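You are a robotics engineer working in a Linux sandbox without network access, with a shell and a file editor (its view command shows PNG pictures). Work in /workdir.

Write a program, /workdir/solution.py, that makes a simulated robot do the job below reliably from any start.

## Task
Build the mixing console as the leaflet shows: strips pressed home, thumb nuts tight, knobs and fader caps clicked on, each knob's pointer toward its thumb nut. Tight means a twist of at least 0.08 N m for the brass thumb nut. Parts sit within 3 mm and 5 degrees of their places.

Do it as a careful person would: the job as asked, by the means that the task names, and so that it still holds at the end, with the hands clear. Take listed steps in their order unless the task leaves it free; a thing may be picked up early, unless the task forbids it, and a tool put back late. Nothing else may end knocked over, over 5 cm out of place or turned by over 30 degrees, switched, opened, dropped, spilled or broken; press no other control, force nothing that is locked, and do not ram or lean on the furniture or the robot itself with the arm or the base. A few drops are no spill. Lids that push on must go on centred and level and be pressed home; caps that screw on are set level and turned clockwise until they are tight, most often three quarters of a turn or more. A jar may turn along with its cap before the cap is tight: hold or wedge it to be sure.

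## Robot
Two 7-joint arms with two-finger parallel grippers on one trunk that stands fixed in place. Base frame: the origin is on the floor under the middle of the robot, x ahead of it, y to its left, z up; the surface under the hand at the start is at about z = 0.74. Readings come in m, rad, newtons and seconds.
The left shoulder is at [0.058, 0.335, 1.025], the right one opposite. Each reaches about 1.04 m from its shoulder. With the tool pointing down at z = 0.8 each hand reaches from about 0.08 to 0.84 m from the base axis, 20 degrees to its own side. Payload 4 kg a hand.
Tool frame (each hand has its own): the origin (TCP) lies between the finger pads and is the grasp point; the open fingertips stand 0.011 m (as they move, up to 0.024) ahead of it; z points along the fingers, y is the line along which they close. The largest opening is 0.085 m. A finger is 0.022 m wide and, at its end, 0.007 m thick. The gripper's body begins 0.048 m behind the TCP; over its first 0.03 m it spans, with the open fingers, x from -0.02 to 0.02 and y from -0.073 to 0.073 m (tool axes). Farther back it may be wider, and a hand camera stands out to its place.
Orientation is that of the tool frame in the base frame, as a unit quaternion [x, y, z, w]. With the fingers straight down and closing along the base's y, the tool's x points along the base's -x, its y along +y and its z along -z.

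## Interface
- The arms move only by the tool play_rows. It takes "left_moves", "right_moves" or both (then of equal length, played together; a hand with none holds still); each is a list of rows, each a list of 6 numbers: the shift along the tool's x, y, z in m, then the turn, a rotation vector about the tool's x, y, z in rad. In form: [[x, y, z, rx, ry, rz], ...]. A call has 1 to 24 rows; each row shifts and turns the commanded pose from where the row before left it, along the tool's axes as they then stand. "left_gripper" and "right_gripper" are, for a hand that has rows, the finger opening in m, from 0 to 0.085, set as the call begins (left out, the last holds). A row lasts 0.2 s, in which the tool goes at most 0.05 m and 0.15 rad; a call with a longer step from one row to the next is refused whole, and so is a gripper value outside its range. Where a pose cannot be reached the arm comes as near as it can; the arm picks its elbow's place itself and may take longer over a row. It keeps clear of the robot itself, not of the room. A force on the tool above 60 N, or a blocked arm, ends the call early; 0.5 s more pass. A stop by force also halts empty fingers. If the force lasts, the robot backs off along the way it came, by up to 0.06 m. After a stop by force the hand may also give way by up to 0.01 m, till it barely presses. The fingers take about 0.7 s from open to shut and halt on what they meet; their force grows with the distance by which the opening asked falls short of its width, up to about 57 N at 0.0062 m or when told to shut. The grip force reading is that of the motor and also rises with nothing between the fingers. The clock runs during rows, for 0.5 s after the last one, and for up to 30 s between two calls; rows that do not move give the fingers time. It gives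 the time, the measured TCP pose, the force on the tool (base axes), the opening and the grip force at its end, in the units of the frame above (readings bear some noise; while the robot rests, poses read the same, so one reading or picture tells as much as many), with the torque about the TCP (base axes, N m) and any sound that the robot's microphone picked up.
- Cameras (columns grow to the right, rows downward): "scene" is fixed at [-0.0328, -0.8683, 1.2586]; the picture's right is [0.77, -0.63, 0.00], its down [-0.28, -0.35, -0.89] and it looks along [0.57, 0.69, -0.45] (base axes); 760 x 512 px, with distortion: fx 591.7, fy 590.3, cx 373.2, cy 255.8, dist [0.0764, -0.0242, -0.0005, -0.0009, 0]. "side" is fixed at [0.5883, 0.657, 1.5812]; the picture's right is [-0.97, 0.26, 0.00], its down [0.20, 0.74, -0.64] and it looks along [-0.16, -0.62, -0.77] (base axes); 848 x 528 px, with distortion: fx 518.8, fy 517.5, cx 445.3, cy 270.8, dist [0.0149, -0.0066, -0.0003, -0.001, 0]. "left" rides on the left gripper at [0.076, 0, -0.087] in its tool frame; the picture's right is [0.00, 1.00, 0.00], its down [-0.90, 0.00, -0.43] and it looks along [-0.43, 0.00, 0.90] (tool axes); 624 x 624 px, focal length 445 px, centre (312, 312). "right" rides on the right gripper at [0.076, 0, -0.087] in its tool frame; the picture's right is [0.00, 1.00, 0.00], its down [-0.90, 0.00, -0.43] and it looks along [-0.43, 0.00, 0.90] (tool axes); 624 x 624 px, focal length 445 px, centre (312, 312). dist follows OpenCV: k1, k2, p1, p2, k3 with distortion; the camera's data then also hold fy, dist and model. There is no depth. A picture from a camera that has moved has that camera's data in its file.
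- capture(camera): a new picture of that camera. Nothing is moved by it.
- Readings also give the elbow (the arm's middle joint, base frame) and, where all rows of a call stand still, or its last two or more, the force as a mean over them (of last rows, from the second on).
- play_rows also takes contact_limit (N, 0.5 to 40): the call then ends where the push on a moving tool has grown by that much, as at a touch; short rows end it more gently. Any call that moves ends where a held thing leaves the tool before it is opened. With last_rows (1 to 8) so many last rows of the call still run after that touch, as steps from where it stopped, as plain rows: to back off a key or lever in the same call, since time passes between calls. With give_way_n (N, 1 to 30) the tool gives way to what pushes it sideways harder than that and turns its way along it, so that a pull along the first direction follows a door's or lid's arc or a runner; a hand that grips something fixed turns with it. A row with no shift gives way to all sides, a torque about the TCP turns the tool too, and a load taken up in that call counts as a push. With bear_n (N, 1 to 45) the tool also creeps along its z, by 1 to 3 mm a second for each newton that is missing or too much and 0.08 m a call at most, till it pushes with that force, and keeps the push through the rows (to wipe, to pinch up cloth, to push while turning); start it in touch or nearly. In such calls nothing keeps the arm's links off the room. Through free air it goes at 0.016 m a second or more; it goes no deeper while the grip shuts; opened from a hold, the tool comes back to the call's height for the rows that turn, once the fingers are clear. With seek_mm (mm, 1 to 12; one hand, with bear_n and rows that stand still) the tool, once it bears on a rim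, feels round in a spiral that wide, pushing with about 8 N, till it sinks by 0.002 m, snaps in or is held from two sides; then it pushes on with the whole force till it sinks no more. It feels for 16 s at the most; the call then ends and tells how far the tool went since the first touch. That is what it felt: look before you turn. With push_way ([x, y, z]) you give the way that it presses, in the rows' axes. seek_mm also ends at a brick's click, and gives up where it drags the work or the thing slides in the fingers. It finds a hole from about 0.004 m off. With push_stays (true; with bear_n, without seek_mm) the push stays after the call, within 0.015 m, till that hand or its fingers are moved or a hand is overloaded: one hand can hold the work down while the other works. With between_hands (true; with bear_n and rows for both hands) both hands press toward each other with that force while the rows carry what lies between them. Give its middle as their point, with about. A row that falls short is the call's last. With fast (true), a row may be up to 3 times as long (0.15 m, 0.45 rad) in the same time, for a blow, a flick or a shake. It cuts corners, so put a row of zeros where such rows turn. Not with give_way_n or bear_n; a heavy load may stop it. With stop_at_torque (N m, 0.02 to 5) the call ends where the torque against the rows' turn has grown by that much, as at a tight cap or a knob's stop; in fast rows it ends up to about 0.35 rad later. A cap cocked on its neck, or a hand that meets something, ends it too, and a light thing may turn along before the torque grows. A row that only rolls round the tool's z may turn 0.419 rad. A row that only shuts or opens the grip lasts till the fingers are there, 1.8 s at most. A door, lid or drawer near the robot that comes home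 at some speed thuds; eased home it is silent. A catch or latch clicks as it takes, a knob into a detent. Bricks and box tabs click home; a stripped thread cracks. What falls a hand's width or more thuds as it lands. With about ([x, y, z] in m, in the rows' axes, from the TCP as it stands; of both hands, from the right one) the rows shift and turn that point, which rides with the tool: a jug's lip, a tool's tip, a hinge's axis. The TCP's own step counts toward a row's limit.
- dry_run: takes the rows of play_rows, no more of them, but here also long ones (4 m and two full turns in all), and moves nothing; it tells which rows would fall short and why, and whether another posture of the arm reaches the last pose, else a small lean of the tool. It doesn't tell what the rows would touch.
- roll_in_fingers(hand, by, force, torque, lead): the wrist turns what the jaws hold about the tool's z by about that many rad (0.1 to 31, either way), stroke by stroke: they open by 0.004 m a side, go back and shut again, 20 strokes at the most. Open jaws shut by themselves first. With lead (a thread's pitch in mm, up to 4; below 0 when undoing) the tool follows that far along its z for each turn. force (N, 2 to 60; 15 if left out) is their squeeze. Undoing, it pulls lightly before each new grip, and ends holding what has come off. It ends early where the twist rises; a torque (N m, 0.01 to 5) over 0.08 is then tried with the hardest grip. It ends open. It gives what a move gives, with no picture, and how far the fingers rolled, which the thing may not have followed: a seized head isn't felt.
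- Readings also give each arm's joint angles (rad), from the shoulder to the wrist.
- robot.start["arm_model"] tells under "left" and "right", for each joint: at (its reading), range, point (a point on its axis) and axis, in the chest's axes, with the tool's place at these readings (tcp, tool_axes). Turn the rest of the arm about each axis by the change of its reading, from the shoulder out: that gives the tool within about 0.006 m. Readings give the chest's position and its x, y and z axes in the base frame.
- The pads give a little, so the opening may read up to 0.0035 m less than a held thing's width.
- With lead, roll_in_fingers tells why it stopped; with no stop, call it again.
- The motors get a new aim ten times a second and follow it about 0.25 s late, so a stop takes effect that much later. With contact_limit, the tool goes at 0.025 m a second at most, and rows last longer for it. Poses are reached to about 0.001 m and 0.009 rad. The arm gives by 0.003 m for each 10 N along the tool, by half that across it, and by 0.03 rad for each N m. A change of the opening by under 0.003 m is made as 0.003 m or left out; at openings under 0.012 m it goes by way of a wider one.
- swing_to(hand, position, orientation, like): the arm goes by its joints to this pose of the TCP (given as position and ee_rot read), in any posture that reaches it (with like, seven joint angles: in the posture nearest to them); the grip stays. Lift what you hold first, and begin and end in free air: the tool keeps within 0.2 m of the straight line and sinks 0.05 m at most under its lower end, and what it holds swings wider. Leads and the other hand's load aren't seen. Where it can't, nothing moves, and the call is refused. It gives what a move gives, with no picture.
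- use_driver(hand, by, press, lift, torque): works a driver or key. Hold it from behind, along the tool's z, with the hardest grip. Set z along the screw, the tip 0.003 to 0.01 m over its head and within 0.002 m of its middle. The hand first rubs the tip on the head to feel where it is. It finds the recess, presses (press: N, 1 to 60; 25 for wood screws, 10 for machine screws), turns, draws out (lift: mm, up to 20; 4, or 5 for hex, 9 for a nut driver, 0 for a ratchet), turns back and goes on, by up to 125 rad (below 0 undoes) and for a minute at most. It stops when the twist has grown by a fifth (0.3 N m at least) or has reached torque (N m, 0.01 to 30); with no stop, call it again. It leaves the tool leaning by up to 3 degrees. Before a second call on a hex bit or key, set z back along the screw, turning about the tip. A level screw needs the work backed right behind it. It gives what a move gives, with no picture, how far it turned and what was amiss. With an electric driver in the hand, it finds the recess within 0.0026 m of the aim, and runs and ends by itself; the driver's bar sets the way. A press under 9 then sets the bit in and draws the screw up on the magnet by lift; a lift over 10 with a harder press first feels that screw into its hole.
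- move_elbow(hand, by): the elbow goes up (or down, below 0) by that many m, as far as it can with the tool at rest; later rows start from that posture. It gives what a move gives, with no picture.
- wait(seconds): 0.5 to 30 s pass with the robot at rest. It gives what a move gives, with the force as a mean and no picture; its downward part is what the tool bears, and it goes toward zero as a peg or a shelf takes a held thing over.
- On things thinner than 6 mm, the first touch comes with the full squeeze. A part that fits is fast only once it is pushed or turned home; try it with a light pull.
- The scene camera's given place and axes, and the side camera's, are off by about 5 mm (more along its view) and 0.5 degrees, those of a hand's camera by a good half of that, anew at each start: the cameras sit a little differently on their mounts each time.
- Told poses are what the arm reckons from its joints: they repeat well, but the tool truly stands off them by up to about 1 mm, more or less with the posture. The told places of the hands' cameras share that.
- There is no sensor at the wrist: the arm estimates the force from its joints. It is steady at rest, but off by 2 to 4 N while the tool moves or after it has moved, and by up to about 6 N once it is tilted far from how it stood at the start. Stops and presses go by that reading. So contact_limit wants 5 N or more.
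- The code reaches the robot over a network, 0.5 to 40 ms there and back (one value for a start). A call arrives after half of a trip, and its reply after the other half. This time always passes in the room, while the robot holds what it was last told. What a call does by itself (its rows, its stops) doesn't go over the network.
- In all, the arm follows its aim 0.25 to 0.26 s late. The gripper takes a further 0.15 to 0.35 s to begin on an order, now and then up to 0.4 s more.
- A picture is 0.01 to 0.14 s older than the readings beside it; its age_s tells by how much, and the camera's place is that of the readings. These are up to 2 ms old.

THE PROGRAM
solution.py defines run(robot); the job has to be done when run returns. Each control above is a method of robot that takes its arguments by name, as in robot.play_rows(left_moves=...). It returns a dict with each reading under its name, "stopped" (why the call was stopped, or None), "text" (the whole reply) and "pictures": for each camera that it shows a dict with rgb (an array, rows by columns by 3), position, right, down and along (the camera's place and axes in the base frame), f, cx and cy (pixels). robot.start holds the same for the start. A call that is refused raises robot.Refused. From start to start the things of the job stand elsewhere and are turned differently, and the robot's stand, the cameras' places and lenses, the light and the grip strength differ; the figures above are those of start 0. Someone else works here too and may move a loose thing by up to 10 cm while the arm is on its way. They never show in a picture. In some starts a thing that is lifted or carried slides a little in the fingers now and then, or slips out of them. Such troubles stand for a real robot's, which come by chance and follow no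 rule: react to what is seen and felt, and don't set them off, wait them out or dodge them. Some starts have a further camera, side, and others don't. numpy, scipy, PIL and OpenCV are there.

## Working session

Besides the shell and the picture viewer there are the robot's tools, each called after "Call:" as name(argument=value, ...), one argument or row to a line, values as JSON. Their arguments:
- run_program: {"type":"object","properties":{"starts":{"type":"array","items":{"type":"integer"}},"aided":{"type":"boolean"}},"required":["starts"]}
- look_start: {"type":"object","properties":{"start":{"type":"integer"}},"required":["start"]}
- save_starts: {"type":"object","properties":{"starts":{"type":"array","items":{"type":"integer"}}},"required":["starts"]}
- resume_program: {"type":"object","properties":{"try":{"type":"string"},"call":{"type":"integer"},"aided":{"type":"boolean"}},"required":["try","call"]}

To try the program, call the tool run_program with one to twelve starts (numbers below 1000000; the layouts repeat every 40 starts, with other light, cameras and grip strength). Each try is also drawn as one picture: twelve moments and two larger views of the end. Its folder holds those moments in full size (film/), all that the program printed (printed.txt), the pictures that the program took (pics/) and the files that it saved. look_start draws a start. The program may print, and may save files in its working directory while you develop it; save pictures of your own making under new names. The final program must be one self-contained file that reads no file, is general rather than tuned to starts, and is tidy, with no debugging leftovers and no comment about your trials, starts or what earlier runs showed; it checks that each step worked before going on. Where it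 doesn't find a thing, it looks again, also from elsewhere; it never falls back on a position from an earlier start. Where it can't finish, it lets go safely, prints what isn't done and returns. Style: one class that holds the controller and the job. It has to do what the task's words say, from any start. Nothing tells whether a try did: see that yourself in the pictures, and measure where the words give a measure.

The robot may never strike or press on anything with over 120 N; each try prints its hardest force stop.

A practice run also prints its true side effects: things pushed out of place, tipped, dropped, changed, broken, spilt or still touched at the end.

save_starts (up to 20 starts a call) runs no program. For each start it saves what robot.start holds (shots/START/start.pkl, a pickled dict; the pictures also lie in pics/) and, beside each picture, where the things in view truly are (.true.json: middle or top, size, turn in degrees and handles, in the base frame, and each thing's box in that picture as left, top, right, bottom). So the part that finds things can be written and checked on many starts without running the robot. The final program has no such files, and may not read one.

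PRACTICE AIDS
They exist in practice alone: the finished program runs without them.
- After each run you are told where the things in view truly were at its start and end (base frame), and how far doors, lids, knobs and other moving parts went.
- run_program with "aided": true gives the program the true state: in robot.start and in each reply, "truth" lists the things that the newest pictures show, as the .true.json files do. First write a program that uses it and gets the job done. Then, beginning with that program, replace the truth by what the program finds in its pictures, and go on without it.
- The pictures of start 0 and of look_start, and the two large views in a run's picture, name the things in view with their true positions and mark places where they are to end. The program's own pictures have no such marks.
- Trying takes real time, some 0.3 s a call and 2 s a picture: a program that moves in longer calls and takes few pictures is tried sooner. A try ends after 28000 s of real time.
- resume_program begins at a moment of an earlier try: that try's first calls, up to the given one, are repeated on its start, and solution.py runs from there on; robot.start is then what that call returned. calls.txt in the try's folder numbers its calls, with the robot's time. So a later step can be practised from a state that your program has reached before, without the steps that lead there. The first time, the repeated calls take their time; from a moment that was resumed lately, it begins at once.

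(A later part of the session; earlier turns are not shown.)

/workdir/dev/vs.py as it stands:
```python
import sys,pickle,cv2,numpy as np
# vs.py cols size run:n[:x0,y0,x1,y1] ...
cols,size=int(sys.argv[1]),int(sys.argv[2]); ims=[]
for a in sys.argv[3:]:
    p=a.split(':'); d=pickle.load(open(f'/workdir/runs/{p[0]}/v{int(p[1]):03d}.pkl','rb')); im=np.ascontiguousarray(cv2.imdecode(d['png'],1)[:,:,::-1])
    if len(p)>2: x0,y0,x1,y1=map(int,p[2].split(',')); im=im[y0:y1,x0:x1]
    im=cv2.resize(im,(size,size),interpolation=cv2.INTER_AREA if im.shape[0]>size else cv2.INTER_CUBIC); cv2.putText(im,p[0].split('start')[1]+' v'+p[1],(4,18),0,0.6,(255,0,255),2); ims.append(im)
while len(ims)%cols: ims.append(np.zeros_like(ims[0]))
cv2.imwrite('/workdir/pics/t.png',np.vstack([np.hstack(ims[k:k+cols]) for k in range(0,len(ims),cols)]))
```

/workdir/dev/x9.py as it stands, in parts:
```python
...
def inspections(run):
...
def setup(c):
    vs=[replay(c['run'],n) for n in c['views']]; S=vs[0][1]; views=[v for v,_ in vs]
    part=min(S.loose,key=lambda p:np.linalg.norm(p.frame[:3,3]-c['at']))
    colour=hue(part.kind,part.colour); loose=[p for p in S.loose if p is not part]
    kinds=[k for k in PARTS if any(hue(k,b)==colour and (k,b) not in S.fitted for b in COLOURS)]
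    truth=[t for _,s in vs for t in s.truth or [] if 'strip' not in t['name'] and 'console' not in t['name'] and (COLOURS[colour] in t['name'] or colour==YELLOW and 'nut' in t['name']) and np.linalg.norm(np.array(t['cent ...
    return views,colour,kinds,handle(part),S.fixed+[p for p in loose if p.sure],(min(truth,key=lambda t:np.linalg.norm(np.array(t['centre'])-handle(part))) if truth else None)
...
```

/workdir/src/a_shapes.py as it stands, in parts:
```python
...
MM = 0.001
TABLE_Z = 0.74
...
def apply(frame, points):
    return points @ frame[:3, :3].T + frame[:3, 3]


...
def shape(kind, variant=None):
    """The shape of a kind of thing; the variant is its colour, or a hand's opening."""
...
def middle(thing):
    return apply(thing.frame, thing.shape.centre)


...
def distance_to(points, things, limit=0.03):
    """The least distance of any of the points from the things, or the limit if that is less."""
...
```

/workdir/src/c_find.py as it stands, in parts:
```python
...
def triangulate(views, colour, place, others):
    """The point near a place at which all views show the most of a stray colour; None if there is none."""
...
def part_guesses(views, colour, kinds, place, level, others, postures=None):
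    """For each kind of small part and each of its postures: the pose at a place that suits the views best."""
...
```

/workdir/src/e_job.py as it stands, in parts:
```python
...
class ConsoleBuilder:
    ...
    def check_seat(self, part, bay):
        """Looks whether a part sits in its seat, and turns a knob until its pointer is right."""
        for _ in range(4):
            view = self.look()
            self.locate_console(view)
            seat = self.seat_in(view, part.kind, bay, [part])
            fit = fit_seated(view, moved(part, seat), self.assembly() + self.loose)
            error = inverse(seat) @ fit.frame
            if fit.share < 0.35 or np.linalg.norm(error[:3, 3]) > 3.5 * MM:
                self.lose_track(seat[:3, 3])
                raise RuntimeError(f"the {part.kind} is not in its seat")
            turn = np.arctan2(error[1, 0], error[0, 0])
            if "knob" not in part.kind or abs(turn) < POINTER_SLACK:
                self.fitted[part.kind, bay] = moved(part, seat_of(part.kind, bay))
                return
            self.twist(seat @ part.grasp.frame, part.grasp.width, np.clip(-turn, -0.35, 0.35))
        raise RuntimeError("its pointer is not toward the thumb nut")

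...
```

```bash
cd /workdir; cat src/c_find.py | sed -n 1,483p
```

```text
# Finding things

# How strongly a pixel of each sort (table, own colour, other colour, grey, wood, dark) speaks for a paint.
EVIDENCE = {GREY: (-1.5, -1, -2, 1.5, -1, 0.4), MIRROR: (-0.3, -1, -2, 1.2, -1, 0.5), STEEL: (-0.5, -1, -1, 1, -1, 0),
            WOOD: (-1, -2, -2, -1, 2, 0), DARK: (-2, -1, -1, -0.3, -0.5, 1), BLACK: (-1, -0.3, -0.3, 0.3, -0.3, 1),
            WHITE: (0, -1, -1, 0.5, -1, -1), **{colour: (-2, 5, -3, -1, -1, -0.7) for colour in COLOURS}}


@lru_cache(maxsize=None)
def evidence_table():
    table = np.zeros((HAND + 1, DARK + 1))
    for paint, (plain, own, other, *rest) in EVIDENCE.items():
        table[paint] = [plain, *(own if colour == paint else other for colour in COLOURS), *rest]
    return table


def patch(view, points, count):
    """About so many pixels, in a grid that covers the points as the view shows them."""
    pixels = project(view, points)
    low, high = np.clip(pixels.min(0), 0, view.size - 1), np.clip(pixels.max(0), 0, view.size - 1)
    step = max(0.7, np.sqrt(np.prod(high - low) / count))
    grid = np.meshgrid(*(np.arange(a, b + 0.01, step) for a, b in zip(low, high)))
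    return np.stack(grid, -1), step


def scorer(view, points, others, count=2500):
    """A function that tells how well a thing near the points explains the view, in square centimetres."""
    pixels, step = patch(view, points, count)
    eye, pixels = view.frame[:3, 3], pixels.reshape(-1, 2)
    rays, sorts = rays_through(view, pixels), view.sorts[nearest(view, pixels)]
    free_length, behind, _ = cast(eye, rays, [view.hand, *others])
    table = evidence_table()

    def score(thing):
        length, paint, owner = cast(eye, rays, [thing])
        shown = (owner == 0) & (length < free_length) & (behind != PAPER)
        gain = table[paint[shown], sorts[shown]] - np.maximum(table[behind[shown], sorts[shown]], 0)
        return float(gain @ (length[shown] * step / view.focal * 100) ** 2)
    return score


def cube(centre, half):
    return centre + np.array(list(product((-1, 1), repeat=3))) * half


def blobs(mask):
    """The patches in a mask: their outlines, areas, centres, and the middles of their thickest parts."""
    mask = cv2.morphologyEx(mask.astype(np.uint8), cv2.MORPH_CLOSE, np.ones((3, 3), np.uint8))
    found = []
    for outline in cv2.findContours(mask, cv2.RETR_EXTERNAL, cv2.CHAIN_APPROX_SIMPLE)[0]:
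        if cv2.contourArea(outline) < 25:
            continue
        moments = cv2.moments(cv2.convexHull(outline))
        left, top, width, height = cv2.boundingRect(outline)
        depth = cv2.distanceTransform(np.pad(mask[top:top + height, left:left + width], 1), cv2.DIST_L2, 3)
        found.append(SimpleNamespace(
            outline=outline[:, 0].astype(float), area=moments["m00"], thickness=2 * depth.max(),
            centre=np.array([moments["m10"], moments["m01"]]) / moments["m00"],
            core=np.argwhere(depth >= 0.75 * depth.max()).mean(0)[::-1] + [left - 1, top - 1]))
    return found


def scale_at(view, point):
    """The size in m of a pixel at a point."""
    return (point - view.frame[:3, 3]) @ view.frame[:3, 2] / view.focal


def brush(view, size):
    """A round kernel that spans about this size on the console's deck in the middle of a view."""
    pixels = int(np.clip(size / scale_at(view, on_level(view, view.centre, DECK_Z)), 3, 31)) | 1
    return cv2.getStructuringElement(cv2.MORPH_ELLIPSE, (pixels, pixels))


def bay_labels(view):
    """The colours and places of patches that may be bay labels, also where a strip's thin borders touch them."""
    labels = []
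    for colour in COLOURS:
        mask = (view.sorts == colour).astype(np.uint8)
        cv2.drawContours(mask, cv2.findContours(mask, cv2.RETR_EXTERNAL, cv2.CHAIN_APPROX_SIMPLE)[0], -1, 1, cv2.FILLED)
        for blob in blobs(mask) + blobs(cv2.morphologyEx(mask, cv2.MORPH_OPEN, brush(view, 9 * MM))):
            place = on_level(view, blob.centre, TABLE_Z + 50.5 * MM)
            if 250e-6 < blob.area * scale_at(view, place) ** 2 < 800e-6:
                labels.append((colour, place))
    return labels


def find_console(views):
    """The console, from any two of its coloured bay labels that lie the right way apart."""
    guesses = []
    for view in views:
        for (first, a), (second, b) in combinations(bay_labels(view), 2):
            if first != second and abs(np.linalg.norm(b - a) - (BAY_X[second] - BAY_X[first]) * MM) < 5 * MM:
                axes = yawed(np.arctan2(b[1] - a[1], b[0] - a[0]))
                label = np.array([(BAY_X[first] + BAY_X[second]) / 2, -91.7, 50.5]) * MM
                guess = make_thing("console", None, pose(axes, (a + b) / 2 - axes @ label))
                guesses.append((scorer(view, apply(guess.frame, guess.shape.corners), [])(guess), guess))
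    score, console = max(guesses, key=lambda guess: guess[0], default=(0, None))
    return console if score > 100 else None


def find_leaflet(views, others):
    """The leaflet, from the line along which its white board stands on the table."""
    cell, half = 4 * MM, 170
    plan = np.stack([*np.meshgrid(*[np.arange(-half, half + 1) * cell] * 2), np.full((2 * half + 1,) * 2, TABLE_Z)], -1)
    plan[..., 0] += 0.7
    total, seen = np.zeros(plan.shape[:2], np.float32), np.zeros(plan.shape[:2], np.float32)
    for view in views:
        pixels, eye = project(view, plan), view.frame[:3, 3]
        shown = inside(view, pixels)
        shown[shown] = cast(eye, unit(plan[shown] - eye), [view.hand, *others])[2] < 0
        white = (view.sorts == GREY) & (view.tones[..., 0] > -0.45)
        total += shown * sample(white.astype(np.float32) - (view.sorts == TABLE), pixels)
        seen += shown
    whiteness, best = total / np.maximum(seen, 1), (1.1, None)
    x, y = np.meshgrid(*[np.arange(-65, 66) * cell] * 2)
    for yaw in np.radians(np.arange(-180, 0.1, 1.5)):
        across, back = np.abs(x * np.cos(yaw) + y * np.sin(yaw)), y * np.cos(yaw) - x * np.sin(yaw)
        board = (across < LEAFLET_WIDTH / 2) & (np.abs(back - 0.008) < 0.008)
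        front = (across < LEAFLET_WIDTH / 2) & (np.abs(back + 0.008) < 0.008)
        beside = (np.abs(across - LEAFLET_WIDTH / 2 - 0.02) < 0.02) & (np.abs(back - 0.008) < 0.008)
        pattern = (board / board.sum() - 0.4 * front / front.sum() - 0.6 * beside / beside.sum()).astype(np.float32)
        _, score, _, (column, row) = cv2.minMaxLoc(cv2.filter2D(whiteness, -1, pattern, borderType=cv2.BORDER_CONSTANT))
        if score > best[0]:
            frame = pose(yawed(yaw) @ rotation([-LEAFLET_LEAN, 0, 0]), plan[row, column])
            best = score, make_thing("leaflet", None, frame)
    return best[1]


def stray_masks(view, others):
    """For each colour: the pixels that show it although none of the known things accounts for that."""
    grid = np.stack(np.meshgrid(*(np.arange(1.0, size, 3) for size in view.size)), -1)
    paints = cast(view.frame[:3, 3], rays_through(view, grid.reshape(-1, 2)), [view.hand, *others])[1]
    paints = np.kron(paints.reshape(grid.shape[:2]), np.ones((3, 3), int))[:view.size[1], :view.size[0]]
    masks = {}
    for colour in COLOURS:
        known = np.isin(paints, (colour, PAPER, BRASS if colour == YELLOW else colour))
        known |= (paints == WOOD) & (view.tones[..., 1] < 0.7) & (colour == RED)
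        stray = (view.sorts == colour) & (cv2.dilate(known.astype(np.uint8), np.ones((7, 7), np.uint8)) == 0)
        stray = cv2.morphologyEx(stray.astype(np.uint8), cv2.MORPH_OPEN, np.ones((2, 2), np.uint8))
        stray = cv2.morphologyEx(stray, cv2.MORPH_CLOSE, brush(view, 9 * MM))
        masks[colour] = (stray > 0) & (view.sorts == colour)
    return masks


def level_under(view, pixel, height, console):
    """The level on which a thing lies that shows at a pixel with a point this high: the table or the console."""
    local = apply(inverse(console.frame), on_level(view, pixel, DECK_Z + height))
    return DECK_Z if (np.abs(local - console.shape.centre) < console.shape.half)[:2].all() else TABLE_Z


def triangulate(views, colour, place, others):
    """The point near a place at which all views show the most of a stray colour; None if there is none."""
    span = np.arange(-0.05, 0.051, 2.5 * MM)
    grid = np.stack(np.meshgrid(place[0] + span, place[1] + span, TABLE_Z + 0.065 + 1.2 * span), -1)
    grid, votes = grid.reshape(len(span), -1, 3), 1.0
    for view in views:
        stray = stray_masks(view, others)[colour].astype(np.float32)
        density = cv2.GaussianBlur(stray, (0, 0), 5 * MM / scale_at(view, place))
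        votes = votes * (0.1 + sample(density, project(view, grid)))
    best = grid.reshape(-1, 3)[votes.argmax()]
    crest = (votes > 0.85 * votes.max()) & (np.linalg.norm(grid - best, axis=-1) < 0.02)
    return grid[crest].mean(0) if votes.max() ** (1 / len(views)) > 0.35 else None


def climb(thing, score, steps):
    """Moves a thing for as long as its score rises, by three shifts and three turns of these sizes at most."""
    best = score(thing)
    moves = np.kron(np.diag(steps)[np.flatnonzero(steps)], [[1], [-1]])
    for share in (1, 0.5, 0.25):
        for _ in range(4):
            before = best
            for move in moves * share:
                other = turned(thing, move[3:], handle(thing), move[:3])
                value = score(other)
                if value > best:
                    best, thing = value, other
            if best == before:
                break
    return thing


def end_for_end(strip):
    return turned(strip, np.pi * strip.frame[:3, 2], handle(strip))


def strip_scorer(views, place, others):
    scores = [scorer(view, cube(place, [0.125, 0.125, 0.05]), others, 3500) for view in views]
    return lambda strip: sum(score(strip) for score in scores)


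def strip_at(colour, axes, pixel, view, level):
    """A strip that rests on a level with its tab at a pixel."""
    strip = resting("strip", colour, axes, np.zeros(2), level)
    return moved(strip, shifted(strip.frame, on_level(view, pixel, handle(strip)[2]) - handle(strip)))


def best_strip(guesses, views, others, steps):
    """The best that some guesses of a strip's pose lead to, either way round, with its score."""
    found = []
    for strip in guesses:
        near = [view for view in views if inside(view, project(view, handle(strip)), -40)]
        score = strip_scorer(near, handle(strip), others)
        strip = climb(strip, score, steps)
        strip = max(strip, climb(end_for_end(strip), score, steps), key=score)
        found.append((score(strip), strip))
    return max(found, key=lambda guess: guess[0], default=(0, None))


def find_strip(views, colour, others):
    """A loose strip, from the patches of its colour that may be its tab; the others begin with the console."""
    guesses = []
    for view in views:
        for blob in blobs(stray_masks(view, others)[colour]):
            level = level_under(view, blob.core, 35 * MM, others[0])
            place = on_level(view, blob.core, level + 35 * MM)
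            metal = np.isin(view.sorts[nearest(view, patch(view, cube(place, 0.025), 400)[0])], (GREY, DARK))
            thickness = blob.thickness * scale_at(view, place)
            if not (4 * MM < thickness < 30 * MM and metal.mean() > 0.1 and on_table(place)):
                continue
            score = strip_scorer([view], place, others)
            for underside in undersides("strip"):
                strips = [strip_at(colour, yawed(yaw) @ lying_on(underside), blob.core, view, level)
                          for yaw in np.radians(range(0, 360, 12))]
                guesses.append(max(((score(strip), strip) for strip in strips), key=lambda guess: guess[0]))
    guesses = [strip for _, strip in sorted(guesses, key=lambda guess: -guess[0])[:4]]
    score, strip = best_strip(guesses, views, others, [4 * MM, 4 * MM, 0, 0, 0, 0.05])
    if score < 25:
        return None
    strip.sure = clearance(strip) < MM
    return strip


def inspect_strip(views, colour, place, others):
    """A strip in any pose with its tab near a place, from close views of it; None if there is none."""
    tab = triangulate(views, colour, place, others)
    if tab is None:
        return None
    guesses, score = [], strip_scorer(views, tab, others)
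    for yaw, pitch, lie in product(range(0, 360, 15), (-15, 0, 15), range(-84, 85, 28)):
        strip = make_thing("strip", colour, pose(Rotation.from_euler("ZXY", [yaw, pitch, lie], True).as_matrix()))
        guesses.append(moved(strip, shifted(strip.frame, tab - handle(strip))))
    value, strip = best_strip(sorted(guesses, key=score)[-4:], views, others, [3 * MM] * 3 + [0.08] * 3)
    fit = fit_edges(views, [strip], others, [0.004] * 3 + [0.06] * 3, (12, 8, 5, 3))
    return moved(strip, fit.frame) if value > 25 and fit.share > 0.4 else None


def examine_strip(view, strip, others):
    """A strip near its pose in the map, measured in a close view; None if it does not lie so."""
    fit = fit_edges([view], [strip], others, [0.006, 0.006, 0.001, 0.005, 0.005, 0.08], (16, 9, 5, 3))
    seen, score = moved(strip, fit.frame), strip_scorer([view], handle(strip), others)
    agrees = fit.count > 30 and fit.share > (0.45 if fit.count > 60 else 0.65)
    return seen if agrees and score(seen) > max(score(end_for_end(seen)), 0) else None


def faces(part, eye, rays):
    """For rays toward a small part: whether each hits it, the paint there, and the surface's normal."""
    solids, axes = part.shape.solids, part.frame[:3, :3]
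    origin, local = (eye - part.frame[:3, 3]) @ axes, rays @ axes
    lengths = ray_lengths(origin, local, solids[:, :3], solids[:, 3:6], solids[:, 6] > 0)
    first, length = solids[lengths.argmin(1)], lengths.min(1)
    hit = np.isfinite(length)
    offset = origin + local * np.where(hit, length, 0)[:, None] - first[:, :3]
    normal = np.sign(offset) * (np.abs(offset) > first[:, 3:6] - 1e-6)
    flank = (first[:, 6] > 0) & (normal[:, 2] == 0)
    normal[flank, :2] = offset[flank, :2] / first[flank, 3:4]
    return hit, first[:, 7], normal * hit[:, None]


def view_meter(view, centre, colour, others):
    """A function that tells how badly a small part at about this centre matches one view, from 0 up.

    The part's shading, its marks and each kind of ground are filled with the tones that suit them best.
    The share of the picture's variation that is then left counts, and so does a wrong hue.
    """
    pixels, step = patch(view, cube(centre, [0.016, 0.016, 0.012]), 1700)
    eye, rays = view.frame[:3, 3], rays_through(view, pixels.reshape(-1, 2))
    free_length, behind, _ = cast(eye, rays, [view.hand, *others])
    usable = free_length > np.linalg.norm(centre - eye) - 5 * MM
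    if usable.sum() < 300:
        return lambda part: 1.0
    tones = sample(view.tones, pixels).reshape(-1, 3)[usable] * [0.3, 1, 1]
    coloured = view.sorts[nearest(view, pixels)][usable] == colour
    grounds = behind[:, None] == np.unique(behind[usable])

    def filled(regions):
        regions = regions.reshape(*pixels.shape[:2], -1).astype(np.float32)
        regions = cv2.GaussianBlur(regions, (0, 0), max(0.4, 1.1 / step)).reshape(len(rays), -1)[usable]
        return regions, np.linalg.solve(regions.T @ regions + 0.05 * np.eye(regions.shape[1]), regions.T @ tones)

    regions, fills = filled(grounds)
    variation = max(np.sum((regions @ fills - tones) ** 2), 1e-6)

    def mismatch(part):
        hit, paint, normal = faces(part, eye, rays)
        marks = np.c_[hit & (paint == WHITE), hit & (paint == BLACK)]
        regions, fills = filled(np.c_[marks, hit, normal, grounds & ~hit[:, None]])
        fills[:2] *= fills[:2, :1] * [[1], [-1]] > 0
        body = (regions[:, 2] > 0.9) & coloured
        if body.sum() < 0.07 * regions[:, 2].sum() + 5:
            return 1.0
        off_hue = np.abs(tones[body].mean(0) - TONES[part.colour or BRASS])[1] * (0.6 if colour == YELLOW else 0.1)
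        return float(np.sum((regions @ fills - tones) ** 2) / variation + off_hue)
    return mismatch


def mismatch_meter(views, centre, colour, others):
    meters = [view_meter(view, centre, colour, others) for view in views]
    return lambda part: sum(meter(part) for meter in meters) / len(meters)


def spun(part, angle):
    return moved(part, part.frame @ pose(yawed(angle)))


def aim_pointer(views, knob):
    """The knob, turned about its axis to where the views show its pointer."""
    form, turns, ridge = PARTS[knob.kind], np.radians(np.arange(0, 360, 3)), 0
    line = np.array([[side, form.width * share, form.height + 0.3] for side in (0, -2.2, 2.2)
                     for share in np.linspace(0.15, 0.38, 7)]) * MM
    points = np.array([apply(spun(knob, turn).frame, line) for turn in turns])
    contrast = unit(TONES[BLACK if knob.colour == YELLOW else WHITE] - TONES[knob.colour])
    for view in views:
        facing = max(0, unit(view.frame[:3, 3] - middle(knob)) @ knob.frame[:3, 2])
        marked = (sample(view.tones, project(view, points)) @ contrast).reshape(len(turns), 3, -1)
        ridge += facing * np.mean(marked[:, 0] - 0.5 * marked[:, 1:].mean(1) - 0.5 * marked[:, 1:].max(1), axis=1)
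    return spun(knob, turns[ridge.argmax()])


def collar_doubt(views, part):
    """How much close views speak against a standing nut's way up: only its underside shows a collar."""
    if part.kind != "nut" or abs(part.frame[2, 2]) < 0.9:
        return 0
    radii, axes = np.linspace(5, 8.5, 15) * MM, part.frame[:3, :3] * np.sign(part.frame[2, 2])
    spokes = np.array([axes @ yawed(angle)[:, 0] for angle in np.radians(range(0, 360, 10))])
    face = middle(part) + 7.3 * MM * axes[:, 2] + radii[:, None, None] * spokes
    shades = np.array([sample(view.tones, project(view, face))[..., 0] for view in views])
    ringed = np.percentile(detrend(shades, axis=1).std(1), 75, axis=1) > 0.025
    return 0.12 * np.mean(ringed == (part.frame[2, 2] > 0))


def part_guesses(views, colour, kinds, place, level, others, postures=None):
    """For each kind of small part and each of its postures: the pose at a place that suits the views best."""
    mismatch, guesses = mismatch_meter(views, place, colour, others), []
    adrift = len(views) > 1 and level > TABLE_Z
    for kind in kinds:
        for underside in undersides(kind)[:postures]:
            turns = kind == "cap" or underside[2] == 0
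            parts = [resting(kind, None if kind == "nut" else colour, yawed(yaw) @ lying_on(underside), place, level)
                     for yaw in np.radians(range(0, 180, 15) if turns else [0])]
            steps = [MM, MM, MM * adrift, 0.12 * adrift, 0.12 * adrift, 0.12 * turns]
            part = min(parts, key=mismatch)
            for half_turn in range(2 if underside[2] == 0 else 1):
                part = climb(turned(part, np.pi * half_turn * UP, middle(part)), lambda other: -mismatch(other), steps)
                guess = aim_pointer(views, part) if "knob" in kind else part
                guess.doubt = mismatch(guess) + (0 if postures else collar_doubt(views, guess))
                guesses.append(guess)
    return sorted(guesses, key=lambda guess: guess.doubt)


def part_blobs(view, others):
    """The stray patches of colour that may be whole small parts; the others begin with the console."""
    found, eye = [], view.frame[:3, 3]
    for colour, mask in stray_masks(view, others).items():
        for blob in blobs(mask):
            blob.colour, blob.level = colour, level_under(view, blob.centre, 9 * MM, others[0])
            blob.place = on_level(view, blob.centre, blob.level + 9 * MM)
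            size = scale_at(view, blob.place)
            length, paint, owner = cast(eye, rays_through(view, blob.outline), [view.hand, *others])
            hidden = (length < np.linalg.norm(blob.place - eye) - 0.01) | (paint == BLACK) & (owner == 1)
            if (120e-6 < blob.area * size ** 2 < 1100e-6 and np.ptp(blob.outline, axis=0).max() * size < 45 * MM
                    and inside(view, blob.outline, 2).all() and hidden.mean() < 0.2 and on_table(blob.place)):
                found.append(blob)
    return found


def on_table(place):
    return 0.2 < place[0] < 1.15 and abs(place[1]) < 0.75


def identify(view, blob, kinds, others):
    """The small part that a view shows at a patch; it is sure if it plainly stands on the table."""
    part = part_guesses([view], blob.colour, kinds, blob.place, blob.level, others, 1)[0]
    part.sure = part.doubt < 0.3 and blob.level == TABLE_Z
    part.doubt += range_doubt(view, blob.place)
    return part


def range_doubt(view, place):
    return 0.5 * np.linalg.norm(place - view.frame[:3, 3])


def inspect_part(views, colour, kinds, place, others):
    """A small part in any pose near a place, from close views of it; None if there is none."""
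    centre = triangulate(views, colour, place, others)
    if centre is None:
        return None
    level = TABLE_Z if centre[2] < TABLE_Z + 0.02 else centre[2] - 9 * MM
    part = part_guesses(views, colour, kinds, centre, level, others)[0]
    if part.kind != "cap" and not is_upright(part):
        part = spun(part, np.arctan2(part.frame[2, 0], -part.frame[2, 1]))
    return part if part.doubt < 0.6 else None


def is_gone(view, part, things):
    """Whether a view shows that a loose part is no longer where the map has it."""
    others = [thing for thing in things if thing is not part]
    near = np.linalg.norm(middle(part) - view.frame[:3, 3]) < 0.55
    if not near or not inside(view, project(view, middle(part))) or visible_share(view, part, others) < 0.75:
        return False
    if part.kind == "strip":
        return scorer(view, apply(part.frame, part.shape.corners), others)(part) < 0
    pixels = nearest(view, project(view, apply(part.frame, part.shape.surface)))
    glaring = part.kind == "nut" and np.ptp(view.tones[pixels][:, 0]) > 0.8
    return np.mean(view.sorts[pixels] == (part.colour or YELLOW)) < 0.08 and not glaring


def examine_part(view, part, kinds, others):
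    """A small part near its pose in the map, measured in a close view; None if it does not lie so."""
    colour, place = part.colour or YELLOW, middle(part)
    if is_upright(part) and clearance(part) < MM:
        places = [blob.place for blob in part_blobs(view, others) if blob.colour == colour]
        places = [place] + [other for other in places if 2.5 * MM < np.linalg.norm(other - place) < 0.015]
        guesses = [part_guesses([view], colour, kinds, other, TABLE_Z, others)[0] for other in places]
        seen = min(guesses, key=lambda guess: guess.doubt)
        if seen.kind != part.kind or not is_upright(seen) or seen.doubt > 0.45:
            return None
        turn = np.arctan2(*(seen.frame[:3, :2].T @ part.frame[:3, 0])[::-1])
        seen = spun(seen, {"nut": turn, "cap": np.pi * (abs(turn) > np.pi / 2)}.get(seen.kind, 0))
    else:
        mismatch = mismatch_meter([view], place, colour, others)
        seen = climb(part, lambda other: -mismatch(other), [MM, MM, 0, 0, 0, 0])
        if mismatch(seen) > 0.7:
            return None
    fit = fit_edges([view], [seen], others, [0.002, 0.002, 0, 0, 0, 0.1 * (seen.kind != "nut")], (5, 3))
    return moved(part, fit.frame)


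def repointed(view, part):
    """A knob turned to where a view shows its pointer, if that is far from where it was taken to be."""
    if "knob" not in part.kind:
        return part
    aimed = aim_pointer([view], part)
    return aimed if aimed.frame[:3, 0] @ part.frame[:3, 0] < np.cos(0.25) else part


def trued(view, part, fit):
    """The fit of a part; that of a knob is made finer by the direction in which its pointer runs."""
    if "knob" not in part.kind:
        return fit
    form = PARTS[part.kind]
    across, along = np.meshgrid(np.linspace(-2.6, 2.6, 53), np.linspace(1.5, form.width / 2 - 2, 12))
    points = apply(fit.frame, np.stack([across, along, np.full_like(across, form.height + 0.3)], -1) * MM)
    rgb = sample(view.rgb, project(view, points))
    marked = rgb @ (np.median(rgb[:, 23:30], (0, 1)) - np.median(rgb[:, [0, 1, 2, -3, -2, -1]], (0, 1)))
    marked -= np.maximum(marked[:, :3].mean(1), marked[:, -3:].mean(1))[:, None]
    middles = np.average(across, 1, np.maximum(marked - 0.15 * marked.max(1, keepdims=True), 1e-6))
    slant = -theilslopes(middles, along[:, 0])[0]
    return moved(fit, fit.frame @ pose(yawed(slant))) if abs(slant) < 0.08 else fit


def fit_in_hand(view, part, others):
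    """Measures a held part, which may have slid or turned a little between the fingers."""
    axes = view.hand.frame[:3, :3]
    if part.kind == "strip":
        fits = [fit_edges([view], [moved(part, shifted(part.frame, slide * MM * axes[:, 0]))], others,
                          [0.002, 0.001, 0.001, 0.01, 0.03, 0.01], (12, 6, 3), axes) for slide in (0, -5, 5, -10, 10)]
        best = max(fits, key=lambda fit: fit.share)
        return best if best.share > max(0.85, fits[0].share + 0.025) else fits[0]
    turn = {"nut": 0, "cap": 0.01}.get(part.kind, 0.08)
    for _ in range(6):
        fit = fit_edges([view], [part], others, [0.002, 0.0005, 0, 0, 0, turn], (10, 5, 3), axes)
        part = moved(part, fit.frame)
        if abs(fit.shift[5]) < 0.035:
            break
    return trued(view, part, fit)


def fit_seated(view, part, others):
    """Measures a part that should be in its seat."""
    slack = [MM, MM, MM, 0, 0, 0.15 * (part.kind != "nut")]
    return trued(view, part, fit_edges([view], [repointed(view, part)], others, slack, (8, 5, 3, 3)))
```

```bash
cd /workdir; cat dev/x9.py; cat dev/build.py; sed -n 1,329p src/a_shapes.py | sed -n 195,329p; head -5 dev/insp.txt; wc -l dev/insp.txt; nproc
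```

```text
exec(open('/workdir/dev/vt.py').read())
import re
from multiprocessing import Pool
def inspections(run):
    L=open(f'/workdir/runs/{run}/log.txt').read().split('\n'); out=[]; cur=None
    for l in L:
        m=re.match(r' INSPECT (.*) (\S+) \[(\S+) (\S+) (\S+)\|',l)
        if m: cur=dict(run=run,kind=m[1],colour=None if m[2]=='None' else int(m[2]),at=np.array([float(m[i]) for i in (3,4,5)])/1000,views=[])
        m=re.search(r'PIC v(\d+)',l)
        if m and cur is not None: cur['views'].append(int(m[1]))
        if l.startswith(' inspected') and cur: cur['result']=l[11:]; out.append(cur); cur=None
    return out
def setup(c):
    vs=[replay(c['run'],n) for n in c['views']]; S=vs[0][1]; views=[v for v,_ in vs]
    part=min(S.loose,key=lambda p:np.linalg.norm(p.frame[:3,3]-c['at']))
    colour=hue(part.kind,part.colour); loose=[p for p in S.loose if p is not part]
    kinds=[k for k in PARTS if any(hue(k,b)==colour and (k,b) not in S.fitted for b in COLOURS)]
    truth=[t for _,s in vs for t in s.truth or [] if 'strip' not in t['name'] and 'console' not in t['name'] and (COLOURS[colour] in t['name'] or colour==YELLOW and 'nut' in t['name']) and np.linalg.norm(np.array(t['centre'])-handle(part))<0.03]
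    return views,colour,kinds,handle(part),S.fixed+[p for p in loose if p.sure],(min(truth,key=lambda t:np.linalg.norm(np.array(t['centre'])-handle(part))) if truth else None)
def job(c):
    views,colour,kinds,place,others,t=setup(c)
    centre=triangulate(views,colour,place,others)
    if centre is None: return f"{c['run']} v{c['views'][0]} none; truth {t and t['name']}"
    level = TABLE_Z if centre[2] < TABLE_Z + 0.02 else centre[2] - 9 * MM
    G=part_guesses(views,colour,kinds,centre,level,others)
    d=lambda g:'%s t%.0f d%.2f pen%.1f%s'%(g.kind,np.degrees(np.arccos(g.frame[2,2])),g.doubt,-1000*distance_to(apply(g.frame,g.shape.surface),others,0),' e%.1f'%(1000*np.linalg.norm(middle(g)-t['centre'])) if t else '')
    return f"{c['run'][4:]} v{c['views'][0]} {'deck' if level>TABLE_Z else 'tabl'} [{t and t['name']} t{t and t['tilt']}] "+' | '.join(d(g) for g in G[:3])
if __name__=='__main__':
    C=[c for s in (2,5,7,12,18,26) for c in inspections(f'045_start{s}') if c['kind']!='strip' and c['views']]
    print(len(C))
    with Pool(2) as P: R=P.map(job,C,1)
    open('/workdir/dev/insp.txt','w').write('\n'.join(R))
import sys,glob,os
src=''.join(open(f).read() for f in sorted(glob.glob('/workdir/src/?_*.py')))
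if len(sys.argv)>1:
    src+=open('/workdir/dev/wrap.py').read()
    if len(sys.argv)>2: src+='SAVED=%r\n'%open(sys.argv[2],'rb').read()+'def restore(d):\n    vars(d).update(unpack(pickle.loads(SAVED)))\n'
    src+=open(sys.argv[1]).read() if os.path.exists(sys.argv[1]) else 'def MAIN(d):\n    '+sys.argv[1].replace('\\n','\n    ')+'\n'
compile(src,'solution.py','exec')
open('/workdir/solution.py','w').write(src); print(len(src.splitlines()),'lines')
            grid[:, :2] = unit(grid[:, :2]) * np.abs(grid[:, :2]).max(1, keepdims=True)
        points.append(solid[:3] + half * grid)
    return np.vstack(points)


@lru_cache(maxsize=None)
def shape(kind, variant=None):
    """The shape of a kind of thing; the variant is its colour, or a hand's opening."""
    builders = {"console": console_solids, "leaflet": leaflet_solids,
                "strip": lambda: strip_solids(variant), "hand": lambda: hand_solids(variant)}
    solids = np.array(builders[kind]() if kind in builders else part_solids(kind, variant), float)
    low, high = (solids[:, :3] - solids[:, 3:6]).min(0), (solids[:, :3] + solids[:, 3:6]).max(0)
    edges, tangents = outline_samples(solids, np.clip(np.max(high - low) / 65, 0.8 * MM, 5 * MM))
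    return SimpleNamespace(solids=solids, centre=(low + high) / 2, half=(high - low) / 2, edges=edges,
                           tangents=tangents, corners=np.array(list(product(*zip(low, high)))),
                           surface=surface_samples(solids[solids[:, 5] > 0.5 * MM]))


def seat_of(kind, bay):
    """Where a part of this bay belongs, in the console's frame."""
    y, z = (0, 0) if kind == "strip" else (PARTS[kind].y, PARTS[kind].z)
    return pose(origin=np.array([BAY_X[bay], STRIP_Y + y, STRIP_Z + z]) * MM)


def make_thing(kind, colour, frame):
    return SimpleNamespace(kind=kind, colour=colour, frame=frame, shape=shape(kind, colour), sure=True, doubt=0.0)


def moved(thing, frame):
    return SimpleNamespace(**{**vars(thing), "frame": frame})


def hue(kind, colour):
    """The colour by which a kind of part shows in the pictures."""
    return YELLOW if kind == "nut" else colour


def middle(thing):
    return apply(thing.frame, thing.shape.centre)


def turned(thing, turn, pivot, shift=0):
    """A thing after a turn (a rotation vector) about a point, and a shift."""
    return moved(thing, pose(rotation(turn), pivot - rotation(turn) @ pivot + shift) @ thing.frame)


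def handle(thing):
    """The point that the fingers go for: a strip's tab, or a small part's middle."""
    return apply(thing.frame, np.array([0, TAB_Y, 54]) * MM) if thing.kind == "strip" else middle(thing)


def undersides(kind):
    """The directions in a part's frame that may point down when it rests, the upright one first."""
    if kind == "strip":
        return [rotation([0, lie, 0]) @ -UP for lie in (0, STRIP_LIE, -STRIP_LIE)]
    return [-UP, *np.eye(3)[0 if kind == "cap" else 1:]]


def lying_on(underside):
    """The least turn that makes a direction point down."""
    return rotation(unit(np.cross(UP, underside) + [1e-9, 0, 0]) * np.arccos(np.clip(-underside[2], -1, 1)))


def is_upright(thing):
    return thing.frame[2, 2] > 0.98


def clearance(thing):
    """How high a thing's lowest point is over the table."""
    return apply(thing.frame, thing.shape.surface)[:, 2].min() - TABLE_Z


def sag(part):
    """How much lower than it should a held part may hang, as it is not sure how it sits in the fingers."""
    return 0 if part.sure else 0.7 * part.shape.half.max()


def resting(kind, colour, axes, place, level=TABLE_Z):
    """A thing with these axes that rests on a level surface with its middle over the place."""
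    form = shape(kind, colour)
    origin = np.r_[place[:2] - axes[:2] @ form.centre, level - np.min(form.surface @ axes[2])]
    return make_thing(kind, colour, pose(axes, origin))


def ray_lengths(origin, rays, centres, halves, rounds):
    """How far each ray goes until it enters each solid; infinite where it misses."""
    offset = origin - centres
    slope = 1 / np.where(np.abs(rays) < 1e-9, 1e-9, rays)[:, None]
    mid, span = -offset * slope, halves * np.abs(slope)
    enter, leave = (mid - span).max(2), (mid + span).min(2)
    if np.any(rounds):
        flat, off = rays[:, :2], offset[rounds, :2]
        square = np.maximum((flat ** 2).sum(1, keepdims=True), 1e-12)
        closest = -(flat @ off.T) / square
        chord = closest ** 2 - ((off ** 2).sum(1) - halves[rounds, 0] ** 2) / square
        root = np.sqrt(np.abs(chord)) * np.sign(chord)
        enter[:, rounds] = np.maximum(enter[:, rounds], closest - root)
        leave[:, rounds] = np.minimum(leave[:, rounds], closest + root)
    return np.where((enter <= leave) & (enter > 0), enter, np.inf)


def cast(eye, rays, things):
    """For each ray: its length to the first hit, the paint there, and which thing it is (-1: table)."""
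    length = np.where(rays[:, 2] < -1e-3, (TABLE_Z - 0.5 * MM - eye[2]) / np.minimum(rays[:, 2], -1e-3), 9.0)
    paint, owner = np.full(len(rays), TABLE), np.full(len(rays), -1)
    for index, thing in enumerate(things):
        form, axes = thing.shape, thing.frame[:3, :3]
        origin, local = (eye - thing.frame[:3, 3]) @ axes, rays @ axes
        toward = form.centre - origin
        near = np.flatnonzero(toward @ toward - np.maximum(local @ toward, 0) ** 2 <= form.half @ form.half)
        if len(near):
            solids = form.solids
            lengths = ray_lengths(origin, local[near], solids[:, :3], solids[:, 3:6], solids[:, 6] > 0)
            first, shortest = lengths.argmin(1), lengths.min(1)
            closer = shortest < length[near]
            hit = near[closer]
            length[hit], paint[hit], owner[hit] = shortest[closer], solids[first[closer], 7], index
    return length, paint, owner


def distance_to(points, things, limit=0.03):
    """The least distance of any of the points from the things, or the limit if that is less."""
    least = limit
    for thing in things:
        form = thing.shape
        local = (points - thing.frame[:3, 3]) @ thing.frame[:3, :3]
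        local = local[(np.abs(local - form.centre) < form.half + max(least, 0)).all(1)]
        if len(local):
            solids = form.solids
            offset = np.abs(local[:, None] - solids[:, :3])
            rounds = solids[:, 6] > 0
            offset[:, rounds, 0], offset[:, rounds, 1] = np.hypot(offset[:, rounds, 0], offset[:, rounds, 1]), 0
            gap = offset - solids[:, 3:6]
            least = min(least, np.min(np.linalg.norm(np.maximum(gap, 0), axis=2) + np.minimum(gap.max(2), 0)))
    return least
start2 v81 deck [brass thumb nut t90] nut t91 d0.24 pen1.3 e0.8 | nut t87 d0.28 pen1.4 e1.7 | nut t165 d0.31 pen1.2 e1.0
start2 v86 deck [brass thumb nut t90] nut t92 d0.23 pen1.3 e0.8 | nut t86 d0.28 pen1.3 e1.7 | nut t173 d0.31 pen1.3 e2.5
start2 v91 deck [brass thumb nut t90] nut t93 d0.31 pen1.8 e1.5 | nut t171 d0.32 pen1.0 e1.3 | nut t81 d0.33 pen0.9 e2.0
start2 v99 deck [brass thumb nut t180] nut t176 d0.24 pen0.7 e1.3 | nut t82 d0.33 pen1.1 e2.2 | nut t95 d0.35 pen1.4 e1.3
start2 v110 deck [brass thumb nut t90] nut t91 d0.25 pen1.1 e1.6 | nut t90 d0.31 pen0.1 e1.9 | nut t165 d0.35 pen0.7 e1.7
167 dev/insp.txt
2
```

```bash
cd /workdir; python3 - <<'E'
import re
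L=open('dev/insp.txt').read().split('\n')
import collections
for k,thr in ((0,3),(20,2),(30,2),(30,2.5),(40,3),(50,3),(60,2.5)):
    ok=bad=0; B=[]
    for l in L:
        m=re.match(r'(\S+) v(\d+) (\S+) \[(.*) t(\S+)\] (.*)',l)
        if not m or m[4]=='None': continue
        G=[re.match(r'(.*) t(\d+) d(\S+) pen(\S+)',g.strip()) for g in m[6].split('|')]
        G=[(float(g[3])+k*max(float(g[4])-thr,0)/1000,g[1],int(g[2])) for g in G]
        g=min(G)
        kind='nut' if 'nut' in m[4] else 'cap' if 'cap' in m[4] else 'large knob' if 'large' in m[4] else 'small knob'
        good=g[1].split()[0]==kind.split()[0]
        good2=good and (abs(g[2]-float(m[5]))<45 or False)
        if good2: ok+=1
        else: bad+=1; B.append((m[1],m[2],m[4],m[5],g))
    print(k,thr,ok,bad)
    if k in (0,40): 
        for b in B: print('   ',b)
E
grep -n "start7 v33" dev/insp.txt
```

```text
0 3 110 6
    ('start7', '335', 'small yellow knob', '90', (0.27, 'cap', 90))
    ('start12', '91', 'brass thumb nut', '48', (0.15, 'nut', 166))
    ('start12', '173', 'large blue knob', '90', (0.27, 'large knob', 7))
    ('start12', '178', 'large blue knob', '126', (0.3, 'large knob', 17))
    ('start12', '193', 'large blue knob', '96', (0.33, 'large knob', 15))
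    ('start26', '98', 'brass thumb nut', '0', (0.44, 'nut', 55))
20 2 110 6
30 2 110 6
30 2.5 110 6
40 3 110 6
    ('start7', '335', 'small yellow knob', '90', (0.388, 'cap', 0))
    ('start12', '91', 'brass thumb nut', '48', (0.15, 'nut', 166))
    ('start12', '173', 'large blue knob', '90', (0.27, 'large knob', 7))
    ('start12', '178', 'large blue knob', '126', (0.3, 'large knob', 17))
    ('start12', '193', 'large blue knob', '96', (0.33, 'large knob', 15))
    ('start26', '98', 'brass thumb nut', '0', (0.44, 'nut', 55))
50 3 110 6
60 2.5 110 6
98:start7 v335 tabl [small yellow knob t90] cap t90 d0.27 pen6.2 e2.4 | cap t0 d0.28 pen5.7 e2.2 | cap t90 d0.28 pen6.2 e2.2
99:start7 v338 tabl [None tNone] cap t0 d0.13 pen0.0 | cap t180 d0.14 pen0.0 | cap t90 d0.14 pen0.0
```

```bash
cd /workdir; cat > dev/x10.py <<'E'
exec(open('/workdir/dev/x9.py').read().split("if __name__")[0])
c=[c for c in inspections('045_start7') if c['views'] and c['views'][0]==335][0]
views,colour,kinds,place,others,t=setup(c)
centre=triangulate(views,colour,place,others)
print(kinds,centre,t)
level = TABLE_Z if centre[2] < TABLE_Z + 0.02 else centre[2] - 9 * MM
for g in part_guesses(views,colour,kinds,centre,level,others):
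    print('%s t%.0f d%.2f pen%.1f e%.1f'%(g.kind,np.degrees(np.arccos(g.frame[2,2])),g.doubt,-1000*distance_to(apply(g.frame,g.shape.surface),others,0),1000*np.linalg.norm(middle(g)-t['centre'])))
E
python3 dev/x10.py; python3 dev/vs.py 3 420 045_start7:335 045_start7:336 045_start7:337; grep -n -A12 "PIC v335" runs/045_start7/log.txt | cut -c1-200 | head -50
```

```text
['small knob', 'cap'] [ 0.526 -0.081  0.752] {'name': 'small yellow knob', 'centre': [0.526, -0.076, 0.748], 'size': [0.016, 0.015, 0.018], 'yaw': 7.0, 'tilt': 90, 'foot_top_z': [0.737, 0.758]}
cap t90 d0.27 pen6.2 e2.4
cap t0 d0.28 pen5.7 e2.2
cap t90 d0.28 pen6.2 e2.2
small knob t0 d0.30 pen0.0 e2.4
small knob t180 d0.30 pen0.0 e2.3
cap t90 d0.31 pen0.0 e4.1
cap t90 d0.31 pen0.0 e4.2
small knob t90 d0.33 pen0.0 e2.2
small knob t90 d0.34 pen0.0 e2.1
cap t180 d0.38 pen2.0 e1.7
2302:   c1546 PIC v335 look_at
2303-   c1547 t3639 r n18  [526.5 -74.0 847.9|-150.8 t0.2] w85.3 [-0.5  0.1  3.3] q0.5,0.7,-0.0 r0.02/0.00 
2304-   c1548 PIC v336 look_at
2305-   c1549 t3644 r n18  [525.1 -73.5 848.0|-30.6 t0.1] w85.3 [-1.4  0.8  4.1] q0.2,0.8,-0.6 r-1.75/-2.10 
2306-   c1550 PIC v337 look_at
2307- inspected [('cap', 2, '[533.2 -72.0 747.0|-166.7 t90.0]')]
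2308- INSPECT cap 2 [423.3 394.4 740.0|66.9 t0.0] True 0.17
2309-   c1551 t3649 r n13  [400.3 352.2 836.0|7.3 t28.6] w85.3 [1.6 1.5 2.4] q0.9,1.0,-0.5 r-1.63/-2.10 
2310-   c1552 PIC v338 look_at
2311-   c1553 t3655 r n24  [470.9 -601.3 978.0|-126.8 t0.3] w85.3 [1.4 0.1 3.4] q-0.7,0.5,-0.2 r-1.42/-1.50 
2312-   c1554 t3658 l n8  [422.5 393.8 847.8|-170.9 t0.2] w85.3 [-0.4 -0.8 -0.4] q0.1,0.5,0.4 r0.33/0.01 
2313-   c1555 PIC v339 look_at
2314-   c1556 t3662 l n18  [423.0 394.8 848.1|69.0 t0.3] w85.3 [ 0.3 -1.3  2.3] q-0.3,0.4,-0.1 r2.00/2.09 
```

View /workdir/pics/t.png

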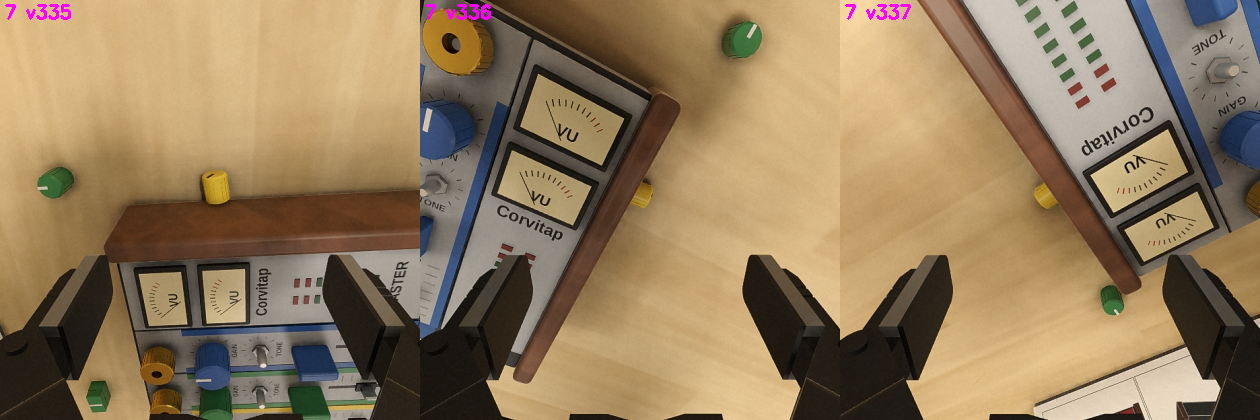

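```bash
cd /workdir; python3 - <<'E'
p='src/c_find.py'; s=open(p).read()
s=s.replace('''def inspect_part(views, colour, kinds, place, others):''','''def overlap(part, others):
    """How much deeper a part would reach into other things than errors of measurement explain."""
    return max(-distance_to(apply(part.frame, part.shape.surface), others, 0) - 3 * MM, 0)


def inspect_part(views, colour, kinds, place, others):''')
s=s.replace('''    part = part_guesses(views, colour, kinds, centre, level, others)[0]
    if part.kind != "cap" and not''','''    guesses = part_guesses(views, colour, kinds, centre, level, others)
    part = min(guesses, key=lambda guess: guess.doubt + 40 * overlap(guess, others))
    if part.kind != "cap" and not''')
open(p,'w').write(s)
p='src/e_job.py'; s=open(p).read()
s=s.replace('''turns a knob until its pointer is right."""
        for _ in range(4):''','''turns a knob until its pointer is right."""
        for _ in range(12):''')
open(p,'w').write(s)
E
python3 dev/build.py; awk 'length>120' solution.py; diff solution.py dev/solution_043.py; cp solution.py dev/solution_046.py; python3 - <<'E'
exec(open('/workdir/dev/x9.py').read().split("if __name__")[0])
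c=[c for c in inspections('045_start7') if c['views'] and c['views'][0]==335][0]
views,colour,kinds,place,others,t=setup(c)
p=inspect_part(views,colour,kinds,place,others); print(p.kind,p.frame.round(3),p.doubt)
E
python3 -m pyflakes solution.py 2>&1 | head
```

```text
2063 lines
566,584d565
< def brush(view, size):
<     """A round kernel that spans about this size on the console's deck in the middle of a view."""
<     pixels = int(np.clip(size / scale_at(view, on_level(view, view.centre, DECK_Z)), 3, 31)) | 1
<     return cv2.getStructuringElement(cv2.MORPH_ELLIPSE, (pixels, pixels))
< 
< 
< def bay_labels(view):
<     """The colours and places of patches that may be bay labels, also where a strip's thin borders touch them."""
<     labels = []
<     for colour in COLOURS:
<         mask = (view.sorts == colour).astype(np.uint8)
<         cv2.drawContours(mask, cv2.findContours(mask, cv2.RETR_EXTERNAL, cv2.CHAIN_APPROX_SIMPLE)[0], -1, 1, cv2.FILLED)
<         for blob in blobs(mask) + blobs(cv2.morphologyEx(mask, cv2.MORPH_OPEN, brush(view, 9 * MM))):
<             place = on_level(view, blob.centre, TABLE_Z + 50.5 * MM)
<             if 250e-6 < blob.area * scale_at(view, place) ** 2 < 800e-6:
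<                 labels.append((colour, place))
<     return labels
< 
< 
589c570,574
<         for (first, a), (second, b) in combinations(bay_labels(view), 2):
---
>         labels = [(colour, on_level(view, blob.centre, TABLE_Z + 50.5 * MM), blob.area)
>                   for colour in COLOURS for blob in blobs(view.sorts == colour)]
>         labels = [(colour, place) for colour, place, area in labels
>                   if 250e-6 < area * scale_at(view, place) ** 2 < 800e-6]
>         for (first, a), (second, b) in combinations(labels, 2):
631a617
>     bridge = int(np.clip(9 * MM / scale_at(view, on_level(view, view.centre, DECK_Z)), 3, 31)) | 1
638c624
<         stray = cv2.morphologyEx(stray, cv2.MORPH_CLOSE, brush(view, 9 * MM))
---
>         stray = cv2.morphologyEx(stray, cv2.MORPH_CLOSE, cv2.getStructuringElement(cv2.MORPH_ELLIPSE, (bridge, bridge)))
890,894d875
< def overlap(part, others):
<     """How much deeper a part would reach into other things than errors of measurement explain."""
<     return max(-distance_to(apply(part.frame, part.shape.surface), others, 0) - 3 * MM, 0)
< 
< 
901,902c882
<     guesses = part_guesses(views, colour, kinds, centre, level, others)
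<     part = min(guesses, key=lambda guess: guess.doubt + 40 * overlap(guess, others))
---
>     part = part_guesses(views, colour, kinds, centre, level, others)[0]
1930c1910
<         for _ in range(12):
---
>         for _ in range(4):
small knob [[ 0.999 -0.052  0.     0.525]
 [ 0.052  0.999  0.    -0.078]
 [ 0.     0.     1.     0.74 ]
 [ 0.     0.     0.     1.   ]] 0.301518507811225
python3.13: No module named pyflakes
```

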